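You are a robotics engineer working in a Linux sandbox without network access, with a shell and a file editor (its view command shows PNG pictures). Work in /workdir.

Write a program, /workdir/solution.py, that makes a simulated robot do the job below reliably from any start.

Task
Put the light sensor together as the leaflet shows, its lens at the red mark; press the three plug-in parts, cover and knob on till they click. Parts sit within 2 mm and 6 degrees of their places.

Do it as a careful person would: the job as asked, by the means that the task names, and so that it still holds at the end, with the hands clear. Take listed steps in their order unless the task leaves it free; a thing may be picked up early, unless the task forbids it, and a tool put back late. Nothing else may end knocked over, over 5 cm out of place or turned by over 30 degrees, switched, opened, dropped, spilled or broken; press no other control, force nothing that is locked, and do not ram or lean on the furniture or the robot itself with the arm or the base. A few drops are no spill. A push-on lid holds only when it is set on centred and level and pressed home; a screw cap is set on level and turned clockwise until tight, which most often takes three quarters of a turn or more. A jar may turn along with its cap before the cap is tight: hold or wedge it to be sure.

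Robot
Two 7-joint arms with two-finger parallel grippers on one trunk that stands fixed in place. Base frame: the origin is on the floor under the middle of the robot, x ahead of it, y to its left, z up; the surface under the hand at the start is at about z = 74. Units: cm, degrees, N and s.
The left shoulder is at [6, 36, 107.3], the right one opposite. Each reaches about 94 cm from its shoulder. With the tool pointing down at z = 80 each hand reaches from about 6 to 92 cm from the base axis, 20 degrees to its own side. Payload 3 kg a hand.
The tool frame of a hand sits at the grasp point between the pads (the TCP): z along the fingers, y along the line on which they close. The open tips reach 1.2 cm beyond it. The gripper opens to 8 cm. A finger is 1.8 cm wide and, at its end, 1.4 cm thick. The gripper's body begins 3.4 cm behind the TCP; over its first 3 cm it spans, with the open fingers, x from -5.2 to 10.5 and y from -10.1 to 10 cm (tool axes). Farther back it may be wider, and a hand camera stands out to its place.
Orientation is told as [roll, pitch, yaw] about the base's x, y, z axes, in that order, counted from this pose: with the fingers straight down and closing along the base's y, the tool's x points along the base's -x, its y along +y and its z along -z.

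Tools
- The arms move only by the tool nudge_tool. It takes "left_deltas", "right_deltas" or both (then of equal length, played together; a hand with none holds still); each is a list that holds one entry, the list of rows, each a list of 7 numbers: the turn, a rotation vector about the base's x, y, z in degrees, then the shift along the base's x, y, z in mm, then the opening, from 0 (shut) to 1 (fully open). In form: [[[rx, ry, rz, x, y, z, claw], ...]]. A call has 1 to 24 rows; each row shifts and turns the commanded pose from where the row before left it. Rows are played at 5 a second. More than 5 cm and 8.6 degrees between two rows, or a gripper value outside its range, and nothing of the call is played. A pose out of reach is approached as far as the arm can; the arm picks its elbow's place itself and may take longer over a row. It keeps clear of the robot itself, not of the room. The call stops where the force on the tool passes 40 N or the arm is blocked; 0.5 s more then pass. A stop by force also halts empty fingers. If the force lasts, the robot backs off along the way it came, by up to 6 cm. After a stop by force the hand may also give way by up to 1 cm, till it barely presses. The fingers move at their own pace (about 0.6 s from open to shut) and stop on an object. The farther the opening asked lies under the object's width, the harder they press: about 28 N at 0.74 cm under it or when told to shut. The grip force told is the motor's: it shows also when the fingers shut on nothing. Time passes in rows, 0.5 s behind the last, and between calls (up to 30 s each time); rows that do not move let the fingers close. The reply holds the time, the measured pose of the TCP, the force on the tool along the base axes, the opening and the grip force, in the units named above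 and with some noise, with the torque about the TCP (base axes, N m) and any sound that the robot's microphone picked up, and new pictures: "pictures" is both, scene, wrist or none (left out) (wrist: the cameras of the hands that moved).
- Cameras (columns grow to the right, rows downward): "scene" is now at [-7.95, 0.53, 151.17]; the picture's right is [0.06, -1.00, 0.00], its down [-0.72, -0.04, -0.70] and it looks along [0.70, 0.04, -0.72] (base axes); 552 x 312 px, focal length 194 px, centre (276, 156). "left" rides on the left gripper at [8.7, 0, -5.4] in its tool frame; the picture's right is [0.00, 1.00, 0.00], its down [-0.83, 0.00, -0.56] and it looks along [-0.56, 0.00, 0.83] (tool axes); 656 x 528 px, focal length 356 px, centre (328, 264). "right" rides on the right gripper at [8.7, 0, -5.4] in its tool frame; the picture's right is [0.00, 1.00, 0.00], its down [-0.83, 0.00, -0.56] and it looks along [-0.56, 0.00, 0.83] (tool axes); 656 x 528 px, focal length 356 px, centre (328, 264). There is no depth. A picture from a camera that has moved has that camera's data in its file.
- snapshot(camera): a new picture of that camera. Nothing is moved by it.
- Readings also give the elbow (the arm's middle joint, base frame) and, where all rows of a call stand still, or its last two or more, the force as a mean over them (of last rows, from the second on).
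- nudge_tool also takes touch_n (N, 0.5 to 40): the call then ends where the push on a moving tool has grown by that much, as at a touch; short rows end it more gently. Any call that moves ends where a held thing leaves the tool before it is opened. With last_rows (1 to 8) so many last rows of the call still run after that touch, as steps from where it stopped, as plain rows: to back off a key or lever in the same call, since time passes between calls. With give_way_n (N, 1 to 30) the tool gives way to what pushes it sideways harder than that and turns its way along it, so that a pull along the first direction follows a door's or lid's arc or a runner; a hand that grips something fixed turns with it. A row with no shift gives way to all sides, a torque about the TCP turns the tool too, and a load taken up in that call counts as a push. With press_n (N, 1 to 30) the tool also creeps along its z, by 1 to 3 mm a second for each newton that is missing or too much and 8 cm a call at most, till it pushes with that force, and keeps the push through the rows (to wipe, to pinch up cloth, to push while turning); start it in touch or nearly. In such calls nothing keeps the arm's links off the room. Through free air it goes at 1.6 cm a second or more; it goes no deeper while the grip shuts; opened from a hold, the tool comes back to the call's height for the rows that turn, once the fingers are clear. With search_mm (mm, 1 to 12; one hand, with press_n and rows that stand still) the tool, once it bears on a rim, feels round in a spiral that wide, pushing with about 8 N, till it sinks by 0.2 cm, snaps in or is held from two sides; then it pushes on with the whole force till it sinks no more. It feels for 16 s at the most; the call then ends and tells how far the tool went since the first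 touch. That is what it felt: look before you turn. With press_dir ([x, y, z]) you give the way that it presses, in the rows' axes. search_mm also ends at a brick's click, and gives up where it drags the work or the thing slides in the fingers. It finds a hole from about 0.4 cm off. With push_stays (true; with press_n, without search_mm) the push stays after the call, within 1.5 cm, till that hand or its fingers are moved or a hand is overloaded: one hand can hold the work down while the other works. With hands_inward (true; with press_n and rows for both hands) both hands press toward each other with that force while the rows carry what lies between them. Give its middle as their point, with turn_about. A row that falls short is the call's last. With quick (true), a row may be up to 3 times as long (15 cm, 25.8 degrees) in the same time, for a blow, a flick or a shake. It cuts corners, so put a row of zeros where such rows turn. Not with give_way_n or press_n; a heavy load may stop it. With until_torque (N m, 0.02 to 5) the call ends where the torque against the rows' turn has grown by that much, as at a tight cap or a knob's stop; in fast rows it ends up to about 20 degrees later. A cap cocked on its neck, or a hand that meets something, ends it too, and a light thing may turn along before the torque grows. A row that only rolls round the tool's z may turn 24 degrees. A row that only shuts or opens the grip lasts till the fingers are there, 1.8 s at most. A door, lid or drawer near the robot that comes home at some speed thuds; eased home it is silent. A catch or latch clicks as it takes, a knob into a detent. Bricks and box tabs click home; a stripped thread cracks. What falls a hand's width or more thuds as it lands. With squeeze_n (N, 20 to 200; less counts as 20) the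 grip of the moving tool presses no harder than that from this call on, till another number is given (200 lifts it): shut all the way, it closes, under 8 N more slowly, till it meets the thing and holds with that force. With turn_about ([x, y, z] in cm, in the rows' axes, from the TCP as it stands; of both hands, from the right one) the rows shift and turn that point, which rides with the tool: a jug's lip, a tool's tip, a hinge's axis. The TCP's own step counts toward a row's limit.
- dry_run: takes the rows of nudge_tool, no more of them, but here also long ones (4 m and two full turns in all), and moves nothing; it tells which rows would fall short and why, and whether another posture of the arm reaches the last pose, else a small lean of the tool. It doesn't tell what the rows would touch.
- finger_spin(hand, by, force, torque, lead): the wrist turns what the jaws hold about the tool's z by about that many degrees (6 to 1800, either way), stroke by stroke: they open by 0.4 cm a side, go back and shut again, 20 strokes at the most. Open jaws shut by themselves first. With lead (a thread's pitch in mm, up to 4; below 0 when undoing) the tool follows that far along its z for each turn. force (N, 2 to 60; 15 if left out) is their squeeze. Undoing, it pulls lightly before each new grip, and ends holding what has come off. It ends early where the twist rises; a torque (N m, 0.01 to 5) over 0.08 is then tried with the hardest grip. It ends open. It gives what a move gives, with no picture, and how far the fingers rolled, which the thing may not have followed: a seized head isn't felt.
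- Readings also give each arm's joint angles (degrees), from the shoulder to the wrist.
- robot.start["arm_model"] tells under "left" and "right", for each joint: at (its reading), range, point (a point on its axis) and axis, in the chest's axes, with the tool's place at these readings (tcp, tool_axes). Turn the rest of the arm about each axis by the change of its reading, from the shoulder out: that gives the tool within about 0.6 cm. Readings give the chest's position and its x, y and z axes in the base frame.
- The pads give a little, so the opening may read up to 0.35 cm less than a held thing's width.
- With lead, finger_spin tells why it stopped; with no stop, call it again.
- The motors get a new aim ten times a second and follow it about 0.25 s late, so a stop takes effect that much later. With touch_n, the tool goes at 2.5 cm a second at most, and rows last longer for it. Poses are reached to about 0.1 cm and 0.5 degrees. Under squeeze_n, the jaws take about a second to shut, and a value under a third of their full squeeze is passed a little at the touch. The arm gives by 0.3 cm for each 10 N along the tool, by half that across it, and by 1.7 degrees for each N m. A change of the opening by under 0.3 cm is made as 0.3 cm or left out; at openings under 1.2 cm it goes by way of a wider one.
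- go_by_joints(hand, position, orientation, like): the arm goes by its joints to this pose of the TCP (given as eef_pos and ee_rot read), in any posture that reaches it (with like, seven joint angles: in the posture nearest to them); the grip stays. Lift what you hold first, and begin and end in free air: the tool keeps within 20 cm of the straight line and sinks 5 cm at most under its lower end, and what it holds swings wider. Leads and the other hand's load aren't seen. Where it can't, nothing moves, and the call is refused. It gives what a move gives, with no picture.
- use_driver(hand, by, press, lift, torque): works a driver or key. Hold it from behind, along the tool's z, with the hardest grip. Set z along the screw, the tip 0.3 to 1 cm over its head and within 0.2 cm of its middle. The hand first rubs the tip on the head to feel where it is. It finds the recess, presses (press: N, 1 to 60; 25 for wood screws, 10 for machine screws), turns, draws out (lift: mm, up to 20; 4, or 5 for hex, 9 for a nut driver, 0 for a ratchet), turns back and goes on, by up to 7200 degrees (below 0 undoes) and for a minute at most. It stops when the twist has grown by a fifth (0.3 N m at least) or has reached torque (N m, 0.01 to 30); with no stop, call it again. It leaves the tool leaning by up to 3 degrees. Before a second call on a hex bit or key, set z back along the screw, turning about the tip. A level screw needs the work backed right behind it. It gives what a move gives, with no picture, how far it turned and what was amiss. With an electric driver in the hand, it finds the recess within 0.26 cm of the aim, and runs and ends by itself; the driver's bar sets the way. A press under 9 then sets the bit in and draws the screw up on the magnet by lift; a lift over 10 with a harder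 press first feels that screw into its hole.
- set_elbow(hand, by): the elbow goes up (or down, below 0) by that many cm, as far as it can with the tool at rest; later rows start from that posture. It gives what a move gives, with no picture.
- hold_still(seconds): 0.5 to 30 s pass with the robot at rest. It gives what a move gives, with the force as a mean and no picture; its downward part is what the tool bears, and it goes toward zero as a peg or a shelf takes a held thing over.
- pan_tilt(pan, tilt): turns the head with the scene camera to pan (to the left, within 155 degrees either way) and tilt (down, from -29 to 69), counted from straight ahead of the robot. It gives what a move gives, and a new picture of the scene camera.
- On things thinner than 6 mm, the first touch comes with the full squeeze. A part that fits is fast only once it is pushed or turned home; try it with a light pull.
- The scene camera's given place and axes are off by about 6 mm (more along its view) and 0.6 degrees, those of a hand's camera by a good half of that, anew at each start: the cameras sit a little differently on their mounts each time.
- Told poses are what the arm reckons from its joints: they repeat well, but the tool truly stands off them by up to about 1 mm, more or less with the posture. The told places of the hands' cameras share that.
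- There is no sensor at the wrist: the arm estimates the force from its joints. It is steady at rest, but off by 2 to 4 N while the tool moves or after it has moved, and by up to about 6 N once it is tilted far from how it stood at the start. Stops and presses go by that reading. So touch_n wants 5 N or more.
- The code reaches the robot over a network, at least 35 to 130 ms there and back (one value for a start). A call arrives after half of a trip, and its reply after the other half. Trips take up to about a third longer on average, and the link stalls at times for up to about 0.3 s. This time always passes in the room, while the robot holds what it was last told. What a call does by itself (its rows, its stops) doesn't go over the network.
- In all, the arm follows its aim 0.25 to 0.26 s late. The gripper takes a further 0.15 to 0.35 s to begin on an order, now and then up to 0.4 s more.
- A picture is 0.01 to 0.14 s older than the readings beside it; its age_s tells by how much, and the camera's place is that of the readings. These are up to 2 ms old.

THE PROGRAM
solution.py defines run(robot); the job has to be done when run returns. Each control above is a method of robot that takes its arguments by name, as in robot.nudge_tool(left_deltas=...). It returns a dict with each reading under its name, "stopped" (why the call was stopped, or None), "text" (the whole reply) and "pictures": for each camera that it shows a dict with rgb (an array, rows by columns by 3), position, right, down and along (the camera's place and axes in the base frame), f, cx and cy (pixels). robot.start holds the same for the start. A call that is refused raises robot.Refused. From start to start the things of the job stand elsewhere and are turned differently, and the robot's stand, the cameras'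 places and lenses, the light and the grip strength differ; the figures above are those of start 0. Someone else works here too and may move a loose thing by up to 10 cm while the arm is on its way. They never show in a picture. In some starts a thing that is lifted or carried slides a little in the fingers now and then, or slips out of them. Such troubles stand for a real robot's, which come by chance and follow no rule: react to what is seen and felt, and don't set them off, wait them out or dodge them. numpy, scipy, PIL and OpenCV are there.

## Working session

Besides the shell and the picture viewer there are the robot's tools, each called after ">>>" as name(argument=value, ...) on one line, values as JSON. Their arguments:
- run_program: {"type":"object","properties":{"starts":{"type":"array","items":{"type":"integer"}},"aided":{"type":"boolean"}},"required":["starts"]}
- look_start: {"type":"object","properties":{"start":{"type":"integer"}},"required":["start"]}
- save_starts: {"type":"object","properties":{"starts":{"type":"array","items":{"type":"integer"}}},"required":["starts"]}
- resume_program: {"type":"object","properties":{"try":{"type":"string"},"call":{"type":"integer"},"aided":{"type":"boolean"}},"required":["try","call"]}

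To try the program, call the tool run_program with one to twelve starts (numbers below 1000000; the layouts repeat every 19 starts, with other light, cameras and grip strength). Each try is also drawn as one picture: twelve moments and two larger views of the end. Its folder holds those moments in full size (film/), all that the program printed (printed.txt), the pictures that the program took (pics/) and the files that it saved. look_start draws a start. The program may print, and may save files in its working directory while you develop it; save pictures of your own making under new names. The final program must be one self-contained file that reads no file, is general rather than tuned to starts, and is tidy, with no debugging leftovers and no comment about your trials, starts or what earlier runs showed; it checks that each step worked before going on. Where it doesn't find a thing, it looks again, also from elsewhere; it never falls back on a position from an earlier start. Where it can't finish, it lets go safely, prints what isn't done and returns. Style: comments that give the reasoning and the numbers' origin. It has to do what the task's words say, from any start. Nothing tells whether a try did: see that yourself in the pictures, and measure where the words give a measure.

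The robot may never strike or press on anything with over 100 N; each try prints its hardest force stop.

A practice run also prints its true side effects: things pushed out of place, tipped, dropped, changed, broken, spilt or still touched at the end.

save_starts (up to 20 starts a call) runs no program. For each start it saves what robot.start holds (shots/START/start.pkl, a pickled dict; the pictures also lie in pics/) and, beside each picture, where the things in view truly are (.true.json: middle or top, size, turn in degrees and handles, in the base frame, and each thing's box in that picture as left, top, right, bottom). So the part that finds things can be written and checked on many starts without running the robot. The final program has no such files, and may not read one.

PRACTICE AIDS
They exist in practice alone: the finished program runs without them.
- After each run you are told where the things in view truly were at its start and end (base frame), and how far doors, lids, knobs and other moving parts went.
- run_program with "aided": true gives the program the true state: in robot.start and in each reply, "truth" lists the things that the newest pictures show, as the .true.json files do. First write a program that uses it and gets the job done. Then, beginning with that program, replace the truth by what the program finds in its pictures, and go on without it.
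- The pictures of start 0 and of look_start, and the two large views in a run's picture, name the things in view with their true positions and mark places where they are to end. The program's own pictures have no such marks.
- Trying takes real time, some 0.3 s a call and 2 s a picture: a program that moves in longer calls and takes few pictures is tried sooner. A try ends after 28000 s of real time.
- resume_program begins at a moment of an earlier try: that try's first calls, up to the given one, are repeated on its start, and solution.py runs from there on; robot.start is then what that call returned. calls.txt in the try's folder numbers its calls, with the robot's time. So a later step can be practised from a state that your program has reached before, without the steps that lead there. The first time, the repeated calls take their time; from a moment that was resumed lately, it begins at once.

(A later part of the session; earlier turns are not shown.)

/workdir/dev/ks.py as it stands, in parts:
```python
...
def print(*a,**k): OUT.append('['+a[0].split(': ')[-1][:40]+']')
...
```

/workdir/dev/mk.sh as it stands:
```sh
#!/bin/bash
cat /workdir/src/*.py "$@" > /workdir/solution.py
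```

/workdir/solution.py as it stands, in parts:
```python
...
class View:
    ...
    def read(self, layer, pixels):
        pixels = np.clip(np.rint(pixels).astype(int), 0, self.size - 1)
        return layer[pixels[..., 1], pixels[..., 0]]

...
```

```bash
cd /workdir; cat src/32_find.py; dev/mk.sh; awk 'length>130' solution.py | wc -l;  awk 'length>120' solution.py | wc -l; python -m pyflakes solution.py 2>&1 | head; python - <<'E'
import re,collections
s=open('/workdir/solution.py').read()
c=collections.Counter(re.findall(r'[A-Za-z_]\w*',s))
import ast
t=ast.parse(s); names=set()
for n in ast.walk(t):
    if isinstance(n,(ast.FunctionDef,ast.ClassDef)): names.add(n.name)
    if isinstance(n,ast.Name) and isinstance(n.ctx,ast.Store): names.add(n.id)
    if isinstance(n,ast.Attribute) and isinstance(n.ctx,ast.Store): names.add(n.attr)
    if isinstance(n,ast.alias): names.add(n.asname or n.name)
print([n for n in names if c[n]<2])
for f in ast.walk(t):
    if isinstance(f,ast.FunctionDef):
        st={n.id for n in ast.walk(f) if isinstance(n,ast.Name) and isinstance(n.ctx,ast.Store)}|{a.arg for a in f.args.args}
        ld={n.id for n in ast.walk(f) if isinstance(n,ast.Name) and isinstance(n.ctx,ast.Load)}
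        if st-ld-{'_','self'}: print(f.name,st-ld-{'_','self'})
E
```

```text
# --------------------------------------------------------------------------
# Finding a part: colour says roughly how it lies, edges say exactly
# --------------------------------------------------------------------------

# In this order the telling colours come first, and the dark parts are sought in what is left.
MAIN_STUFF = {"board": "board", "cover": "blue", "lens panel": "red", "relay": "orange", "plug": "green",
              "fuse": "yellow", "socket panel": "slate", "knob": "dark"}
SIDES = spread_directions(200).astype(np.float32)
CUBE_TURNS = Rotation.create_group("O").as_matrix()
# Every way that a part may lie, about 17 degrees apart.
ALL_TURNS = np.array([turn(Z, yaw) @ tool_axes(up, X + 0.1 * Y).T for yaw in range(0, 360, 15)
                      for up in np.vstack([np.eye(3), -np.eye(3), spread_directions(110)])])
FLAT_TURNS = ALL_TURNS[np.abs(ALL_TURNS[:, 2]).max(1) > 0.9999]
CLEAR_OUTLINE = 0.47  # in close views a right fit has over half its outline on edges, one 0.4 cm off under 0.44


class Fit(NamedTuple):
    place: np.ndarray
    gain: float     # cm2 of the right colour less those of the wrong one, summed over the views
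    seen: float     # cm2 in sight, summed likewise
    outline: float  # the share of the outline that lies on edges

    @property
    def colour(self):
        return self.gain / (self.seen + 1e-3)

    def merit(self):
        return self.gain * (0.3 + self.outline)

    def sure(self):
        return self.colour > 0.4 and self.outline > 0.6

    def likely(self):
        """Right fits lie well above these shares, and wrong ones have under 0.4 of their outline."""
        return self.gain > 0.3 and self.colour > 0.15 and self.outline > 0.42


def ground(tray, points):
    """The height of the kit board, or beside it of the table, under the points."""
    beside = (np.abs((points - tray[:3, 3]) @ tray[:3, :2]) > TRAY_HALF).any(-1)
    return tray[2, 3] - TRAY_THICKNESS * beside


@functools.cache
def looks(name):
    """The middle of a part's main stuff, points on the part from there, their stuff, and for each
    of SIDES those that show and how large."""
    shape = SHAPES[name]
    points, normals, areas, stuffs = shape.surface(np.sqrt(shape.surface(0.3)[2].sum() / 420))
    cover = np.array([areas * np.maximum(normals @ side, 0) * ~shape.hides(points + 0.01 * normals, 100 * side)
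                      for side in SIDES], np.float32)
    shown = np.argsort(-cover, axis=1)[:, :int(np.percentile((cover > 0).sum(1), 90))]
    main = np.vstack([solid.corners for solid in shape.solids if solid.stuff == MAIN_STUFF[name]])
    pivot = (main.min(0) + main.max(0)) / 2
    return (pivot, (points - pivot).astype(np.float32), np.array([STUFFS.index(s) for s in shape.stuffs])[stuffs],
            shown, np.take_along_axis(cover, shown, 1))


class Search:
    """Looks for one part in some views, among other bodies whose places are known.

    A colour that one of those explains already is little reason for the part to be there, so it
    counts for a fifth, unless the part is `expected` at that very place."""

    def __init__(self, name, views, bodies, tray, expected):
        self.shape, self.main, self.tray = SHAPES[name], STUFFS.index(MAIN_STUFF[name]), tray
        self.pivot, self.points, self.stuffs, self.shown, self.cover = looks(name)
        self.twins, self.explained = np.array(TWINS[name]), 1 if expected else 0.2
        self.sights = self.all_sights = [(view, *view.scenery(bodies)) for view in views]

    def score(self, middles, axes):
        """For each pose the area that speaks for it less that against it, and the area in sight (cm2)."""
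        gain, seen = np.zeros((2, len(middles)))
        for view, blinds, known in self.sights:
            to_camera = inverse(view.camera)
            local, centres = (to_camera[:3, :3] @ axes).astype(np.float32), apply(to_camera, middles).astype(np.float32)
            side = (-(centres[:, None] @ local)[:, 0] @ SIDES.T).argmax(1)
            shown = self.shown[side]
            x, y, z = (local @ self.points[shown].transpose(0, 2, 1) + centres[..., None]).transpose(1, 0, 2)
            scale = np.float32(view.focal) / np.maximum(z, 0.1)
            u, v = ((a * scale + np.float32(c + 0.5)).astype(np.int32) for a, c in zip((x, y), view.centre))
            inside = (u > 0) & (u < view.size[0]) & (v > 0) & (v < view.size[1])
            at, stuffs = (v * int(view.size[0]) + u) * inside, self.stuffs[shown]
            area = self.cover[side] * (inside & (z < blinds.take(at) + 0.4))
            evidence = EVIDENCE.take(stuffs * EVIDENCE.shape[1] + view.cells.take(at))
            evidence[(evidence > 0) & KIN[stuffs, known.take(at)]] *= self.explained
            gain += (area * evidence).sum(1)
            seen += area.sum(1)
        # What would be sunk in the board or the table is out of sight, and has to count against a pose here.
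        points = self.points[::5] @ axes.transpose(0, 2, 1) + middles[:, None]
        sunk = np.clip((ground(self.tray, points) - points[..., 2] - 0.05) / 0.15, 0, 1).mean(1)
        return gain - 4 * sunk * self.cover.sum(1).mean() * len(self.sights), seen

    def distinct(self, axes, gains, count, degrees):
        """Indices of the best orientations, none of them within so many degrees of a better one."""
        free, chosen = np.ones(len(axes), bool), []
        while len(chosen) < count and free.any():
            chosen.append(np.where(free, gains, -np.inf).argmax())
            traces = axes.reshape(-1, 9) @ (axes[chosen[-1]] @ self.twins).reshape(-1, 9).T
            free &= traces.max(1) < 1 + 2 * np.cos(np.radians(degrees))
        return chosen

    def climb(self, middles, axes, spread, keep, rounds=9, level=False):
        """Random search from each start, narrowing as it goes; gives the `keep` best different poses.

        With `level` the part only slides and turns on the ground."""
        chance, tries = np.random.default_rng(0), 36
        for step in range(rounds):
            scale = spread * 0.12 ** (step / (rounds - 1))
            shifts = chance.normal(size=(len(middles), tries, 3)) * scale
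            spins = chance.normal(size=(len(middles), tries, 3)) * min(0.25, scale / (0.7 * self.shape.radius))
            shifts[:, 0] = spins[:, 0] = 0
            if level:
                shifts[..., 2] = spins[..., :2] = 0
            tried = Rotation.from_rotvec(spins.reshape(-1, 3)).as_matrix() @ np.repeat(axes, tries, 0)
            gain = self.score((middles[:, None] + shifts).reshape(-1, 3), tried)[0].reshape(-1, tries)
            elite = np.argsort(-gain, axis=1)[:, :4, None]
            middles = middles + np.take_along_axis(shifts, elite, 1).mean(1)
            axes = Rotation.from_rotvec(np.take_along_axis(spins, elite, 1).mean(1)).as_matrix() @ axes
            best = self.distinct(axes, np.sort(gain)[:, -4:].mean(1), max(keep, int(0.75 * len(middles))), 12)
            middles, axes = middles[best], axes[best]
        return [pose(m - a @ self.pivot, a) for m, a in zip(middles[:keep], axes[:keep])]

    def spots(self, relief, count):
        """The likeliest places of the part's middle: on top of what is known, where most views see its main colour."""
        cell = 0.4
        grid = np.meshgrid(np.arange(-26, 22, cell), np.arange(-32, 32, cell), np.arange(0.25, 3, 0.5), indexing="ij")
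        points, votes, voters = np.stack(grid, -1) + self.tray[:3, 3] * (1, 1, 0), 0, 1.5
        points[..., 2] += relief.under(points)
        for view, blinds, known in self.all_sights:
            local = apply(inverse(view.camera), points)
            pixels = view.pixels(local)
            seen = view.inside(pixels) & (local[..., 2] > 3) & (local[..., 2] < view.read(blinds, pixels) + 0.5)
            there = (EVIDENCE[self.main].take(view.cells) > 0) & ~KIN[self.main].take(known)
            votes, voters = votes + seen * view.read(there, pixels), voters + seen
        size = self.shape.radius / 3
        votes = (votes / voters) ** 3 * (points[..., 2] < self.tray[2, 3] + 6)
        heaps = gaussian_filter(votes, (size / cell, size / cell, size / 0.7), mode="constant")
        found, least = [], max(0.001, 0.2 * heaps.max())
        while len(found) < count and heaps.max() > least:
            spot = peak = points[np.unravel_index(heaps.argmax(), heaps.shape)]
            for _ in range(4):  # on to the middle of the votes that one such part could cover
                near = np.linalg.norm((points - spot)[..., :2], axis=-1) < self.shape.radius
                spot = np.average(points[near], 0, votes[near] + 1e-9)
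            heaps[near | (np.linalg.norm((points - peak)[..., :2], axis=-1) < self.shape.radius)] = 0
            found.append(spot)
        return found

    def focus(self, spot, count=5):
        """From here on only the nearest views that show the spot are used."""
        def rank(sight):
            view, blinds, _ = sight
            local = apply(inverse(view.camera), spot + self.shape.radius / 2 * np.vstack([np.eye(3), -X, -Y]))
            pixels = view.pixels(local)
            shows = view.inside(pixels) & (local[:, 2] > 2) & (local[:, 2] < view.read(blinds, pixels) + 0.5)
            return shows.mean() / np.linalg.norm(local[0])
        self.sights = [sight for sight in sorted(self.all_sights, key=rank, reverse=True)[:count] if rank(sight) > 0]

    def settle(self, place, firm=firmness(0.5, 20), reaches=(3, 2, 1.5, 1, 1, 0.7, 0.7)):
        """Fits the edges from a rough pose."""
        views, blinds = [s[0] for s in self.sights], [s[1] for s in self.sights]
        (place,), (outline,) = adjust([self.shape], [place], [firm], views, blinds, reaches)
        (gain,), (seen,) = self.score(apply(place, [self.pivot]), place[None, :3, :3])
        return Fit(place, gain, seen, outline)

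    def by_edges(self, starts, reach):
        """Of the fits from poses that are off by up to `reach` pixels, the one with the clearest outline.

        For a part among grey walls or between fingers, where little of its colour shows."""
        fits = [self.settle(start, firmness(0.15, 2.5), (*range(reach, 1, -1), 1.5, 1, 0.7, 0.7)) for start in starts]
        return max(fits, key=lambda fit: fit.outline)

    def right_way_up(self, panel):
        """A panel's pose or its upside-down one. They differ by a 0.08 cm bevel and by 0.15 cm at the boss,
        so each view is fitted by itself: then only the shape counts, not the camera's place."""
        def borne_out(place):
            share = np.zeros(2)
            for view, blinds, _ in self.sights:
                (own,), _ = adjust([self.shape], [place], [firmness(0.03, 0.5)], [view], [blinds], (1, 0.7, 0.7))
                points, ways, outline = view.edges(self.shape, own, blinds)
                share += sum(view.pull(points, ways, counted, 0.6)[2] for counted in (outline, np.ones_like(outline)))
            return share[0] / (share[1] + 1)
        return max((self.settle(start, firmness(0.2, 5), (2, 1.5, 1, 1, 0.7, 0.7)).place
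                    for start in (panel, panel @ UPSIDE_DOWN)), key=borne_out)

    def around(self, spot):
        """The fits near a spot, best first, with nothing known of how the part is turned."""
        self.focus(spot, 4)
        floors, spread = ground(self.tray, spot + self.shape.radius / 2 * np.array([X, Y, -X, -Y])), 0.2 + 0.15 * self.shape.radius
        roughs = []
        # Most parts lie flat on the ground; the others lean on something, and may lie higher.
        for turns, floor, level in ((FLAT_TURNS, floors.max(), True), (ALL_TURNS, floors.mean(), False)):
            middles = np.tile(spot, (len(turns), 1))
            middles[:, 2] = np.maximum(floor - (turns[:, 2] @ self.points.T).min(1), 0 if level else spot[2] - 0.6)
            best = self.distinct(turns, self.score(middles, turns)[0], 20, 30)
            roughs.append(self.climb(middles[best], turns[best], spread, 3, level=level))
        self.focus(spot, 7)
        fits = [self.settle(rough) for rough in roughs[0]] + [self.polish(roughs[1][0], 0.35)]
        return self.look_alikes(max(fits, key=Fit.merit).place)

    def polish(self, place, spread):
        """The fit that colour and edges lead to from a pose that is off by about `spread` cm."""
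        return self.settle(self.climb(apply(place, [self.pivot]), place[None, :3, :3], spread, 1, 12)[0])

    def look_alikes(self, place):
        """These parts are nearly boxes, so what fits next best is a quarter or a half turn away."""
        middles, axes = np.tile(apply(place, self.pivot), (24, 1)), place[:3, :3] @ CUBE_TURNS
        best = self.distinct(axes, self.score(middles, axes)[0], 10, 45)
        fits = [self.settle(rough) for rough in [place] + self.climb(middles[best], axes[best], 0.2, 4, 6)]
        best = self.distinct(np.array([fit.place[:3, :3] for fit in fits]), [fit.merit() for fit in fits], 4, 45)
        return [fits[i] for i in best]


def laid_flat(name, place, tray):
    """The pose made level and set on the ground if it is nearly so, which is surer than any fit; else None."""
    k = np.abs(place[2, :3]).argmax()
    if name in PANELS and k != 1:  # on its edge it leans in its holder
        return None
    up = place[:3, k] * np.sign(place[2, k])
    middle = apply(place, SHAPES[name].middle)
    level = turned_about(place, middle, Rotation.align_vectors([Z], [up])[0].as_matrix())
    corners = apply(level, SHAPES[name].corners)
    drop = (corners[:, 2] - ground(tray, corners)).min()
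    return shifted(level, -Z * drop) if up[2] > np.cos(np.radians(4)) and abs(drop) < 0.15 else None
9
53
python3.13: No module named pyflakes
['edge_stuff', 'edge_rows']
```

```bash
cd /workdir; grep -n '.\{121,\}' src/*.py | sed 's#src/##'
```

```text
20_shapes.py:77:                  + [rod(Z, (x, 0, 0), [(0.17, 2.05), (0.17, 2.11)], "metal", 8) for x in (-0.75, -0.25, 0.25, 0.75)], 0.1),
20_shapes.py:90:LEAFLET_FOOT = Shape([Solid([(x, s * 17, z) for s in SIGNS for x, z in ((0, 0), (0.02, 0.05), (0.1, 0))], "print")], 0.5)
25_hand.py:13:        return Solid([(s * half, y, z) for z, half, inner, outer in levels for s in SIGNS for y in (inner, outer)], stuff)
30_view.py:130:        ahead, behind = (cv2.remap(self.image, (pixels + s * 1.2 * across).astype(np.float32), None, cv2.INTER_LINEAR) for s in SIGNS)
30_view.py:162:        return rows.T @ (rows * weight[:, None]), rows.T @ (weight * miss), np.array([found[outline].sum(), outline.sum()])
32_find.py:191:        floors, spread = ground(self.tray, spot + self.shape.radius / 2 * np.array([X, Y, -X, -Y])), 0.2 + 0.15 * self.shape.radius
40_arms.py:64:        """The postures that the arm goes through on following the poses with the least motion; None if a joint runs out."""
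42_relief.py:25:            along = normal[0] * (np.arange(i0, i1)[:, None] - cells[0, 0]) + normal[1] * (np.arange(j0, j1) - cells[0, 1])
42_relief.py:57:               Solid([(s * half, y, z) for z, half, outer in ((PAD_BACK, 0.93, 1.55), (-1.7, 1.0, 2.25), (-3.4, 1.05, 2.6))
42_relief.py:75:    distances = [(s.planes[:, :3].astype(np.float32) @ folded + s.planes[:, 3:].astype(np.float32)).max(0) for s in SWEEP.solids]
44_grasps.py:15:    """The clamps of a cylinder. It touches along a line, which counts as 0.6 cm wide so that it lies well on the pad."""
44_grasps.py:23:            + flats((0, 0, 0.36), foot - Z * 0.36, "xy") + flats((0, 0, body[2] / 2), (*foot[:2] - 0.05, body[2] / 2), "z"))
44_grasps.py:31:    "socket panel": PLATE_CLAMPS + rounds(BOSS - 0.95 * Y, Y, 0.61, 0.5, 30) + flats(BOSS - 0.65 * Y, (0.4, 0.8, 0.4), "y"),
44_grasps.py:32:    "cover": flats((0, 0, 1.335), (2.6, 5.5, 1.335), "x") + [flats((s * 2.3, 0, 1.335), (0.3, 5.5, 1.335), "z")[0] for s in SIGNS],
44_grasps.py:41:PAD = np.array([(x, 0, z) for x in np.arange(-0.75, 0.8, 0.1) for z in np.arange(TIP - 0.1, PAD_BACK + 0.08, -0.1)], np.float32)
44_grasps.py:62:    """Each clamp from every side, 15 degrees apart, at several depths and offsets, where the part itself leaves room."""
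46_plan.py:83:            grasps["cost"] += np.where(reached & (self.clearance(hand, joints) > 0.7), 0.3 * costs, np.inf)[which.ravel()]
46_plan.py:88:        """For each hand, those grasps by which it can take a part from its place, as deep as the things round it allow."""
46_plan.py:114:        seats = np.array([self.kit.seat(name) @ pose(axes=twin) for twin in TWINS[name][::max(1, len(TWINS[name]) // 12)]])
46_plan.py:118:        grasps["cost"] += 0.6 * (tilts(seats[0] @ grasps["tool"]) / 45) ** 2 + (0.3 if name in PANELS else 2) * lever ** 2
46_plan.py:151:                routes.append(Route(final["cost"], hand, grasps[(grasps["tool"] == final["tool"]).all((1, 2))][0], final))
46_plan.py:162:                routes += self.handovers(hand, grasps, cheapest(takes, choice), room, min([r.cost for r in routes] + [9]))
46_plan.py:189:        """Where the part changes hands, and the cost: low over the free table before the kit, each arm on its own side."""
46_plan.py:199:                           for yaw, roll in ((0, 0), (-30, 0), (30, 0), (0, -20), (0, 20)) for pitch in range(0, 360, 30)])
50_rig.py:96:        self.call("go_by_joints", hand=hand, position=tool[:3, 3].tolist(), orientation=angles.tolist(), like=joints.tolist())
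50_rig.py:115:        while self.clicks == clicks and self.now[hand + "_force"][2] - bias < MOST_PUSH and aim < way + 1.1 * MOST_PUSH * GIVE:
55_kit.py:19:        self.leaflet = shifted(tray, (TRAY_HALF[0] + 2, 0, -TRAY_THICKNESS))  # as near as it could stand, till it is seen
55_kit.py:49:        (rough,), _ = adjust([Shape([SLAB], 0.5)], [find_tray(views)[1]], [level], views, blinds, (8, 8, 6, 4, 3, 2), mounts=True)
55_kit.py:61:            base = max(ways, key=lambda way: sum(red[view.read(view.cells, view.project(apply(way, mark)))].sum() for view in views))
55_kit.py:65:                                     [view.blinds(bodies) for view in views], (2, 1.5, 1, 1, 0.7, 0.7, 0.7), mounts=True, slack=True)
55_kit.py:79:        adjust(*zip(*anchors), [None] * len(anchors), [view], [view.blinds(bodies)], (4, 3, 2, 1.5, 1, 0.7, 0.7), slack=True)
55_kit.py:92:                    support, count = support + view.support(points[outline][None], ways[outline], blinds)[0], count + outline.sum()
55_kit.py:124:            self.places[name] = self.rested(name, search, search.right_way_up(fit.place) if name in PANELS else fit.place)
55_kit.py:178:        (place,), _ = adjust([shape], [place if best[1] is None else best[1]], [firm], [view], [blinds], (1.5, 1, 0.7, 0.7))
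60_hands.py:49:        shift, room, paths = goal[:3, 3] - start[:3, 3], Room(self.kit, self.kit.obstacles() + [(STRAYS, self.kit.tray)]), []
60_hands.py:51:            count = int(max((np.linalg.norm(shift) + 2 * bulge) / ROW_SHIFT, (abs(yaw) + np.linalg.norm(rest)) / ROW_TURN)) + 3
60_hands.py:54:            lifts = room.hand_lift(tools, max(self.rig.opening(hand), self.rig.asked[hand]), self.load(hand)) + CLEARANCE
60_hands.py:64:                and self.planner.clearance(hand, passed).min() > min(-1, self.planner.clearance(hand, joints)[0] - 0.2)):
60_hands.py:119:            if not any(self.take_path(hand, path) for path in self.ways_to_rest(hand, self.tool(hand), self.rig.joints(hand))):
60_hands.py:145:                tools[:, 2, 3] += (Room(self.kit, self.kit.obstacles()).hand_lift(tools, FULL_OPENING) + CLEARANCE).clip(0)
60_hands.py:162:        points, normals, eyes = apply(place, points + 0.02 * normals), normals @ place[:3, :3].T, (tools @ CAMERA)[:, :3, 3]
60_hands.py:167:        shows, sights, fresh, chosen = shows / (shows.sum(1).max() + 1e-9), unit(eyes - middle), np.ones(len(points)), []
60_hands.py:175:        if chosen and abs(joints[chosen[-1], 6] - self.rig.joints(hand)[6]) < abs(joints[chosen[0], 6] - self.rig.joints(hand)[6]):
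70_work.py:10:PRESSES = {"board": ((0, 0, 4.2), X, 0), "relay": ((0, 0, 2.3), X, 0), "fuse": ((0, -0.3, 1.9), X, 0), "plug": ((0, 0, 2.1), X, 0),
70_work.py:29:        """Finds everything afresh. A part that hides under another only shows once that one is known, hence two rounds."""
70_work.py:33:            if name in self.kit.places and not self.kit.search(name, views).settle(self.kit.places[name], reaches=(1, 0.7)).likely():
70_work.py:76:        return max(0 if grasp["vague"] else grasp["width"] - 0.45, SHUT) <= self.rig.opening(hand) < grasp["width"] + 0.15
70_work.py:90:        self.trying, self.rig.asked[hand] = (hand, grasp["way"]), min(grasp["width"] + 2 * grasp["gap"] + 2, FULL_OPENING)
70_work.py:100:        place = self.kit.places[name] = self.kit.rested(name, search, search.settle(before, firmness(0.1, 3), (1, 0.7)).place)
70_work.py:196:        tools[:, 2, 3] += Room(self.kit, self.kit.obstacles()).hand_lift(tools, grasp["width"], self.load(hand)) + CLEARANCE
70_work.py:251:        costs = np.array([self.planner.postures(hand, tools, self.rig.joints(hand))[1] + self.rests(hand) for hand in HANDS])
70_work.py:293:        """Takes a part up for its seat. Where that goes badly, it or what is in the way is moved to a free spot first."""
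70_work.py:340:        """Takes one step after another toward seating a part, each by what was last seen; tells whether it is seated."""
```

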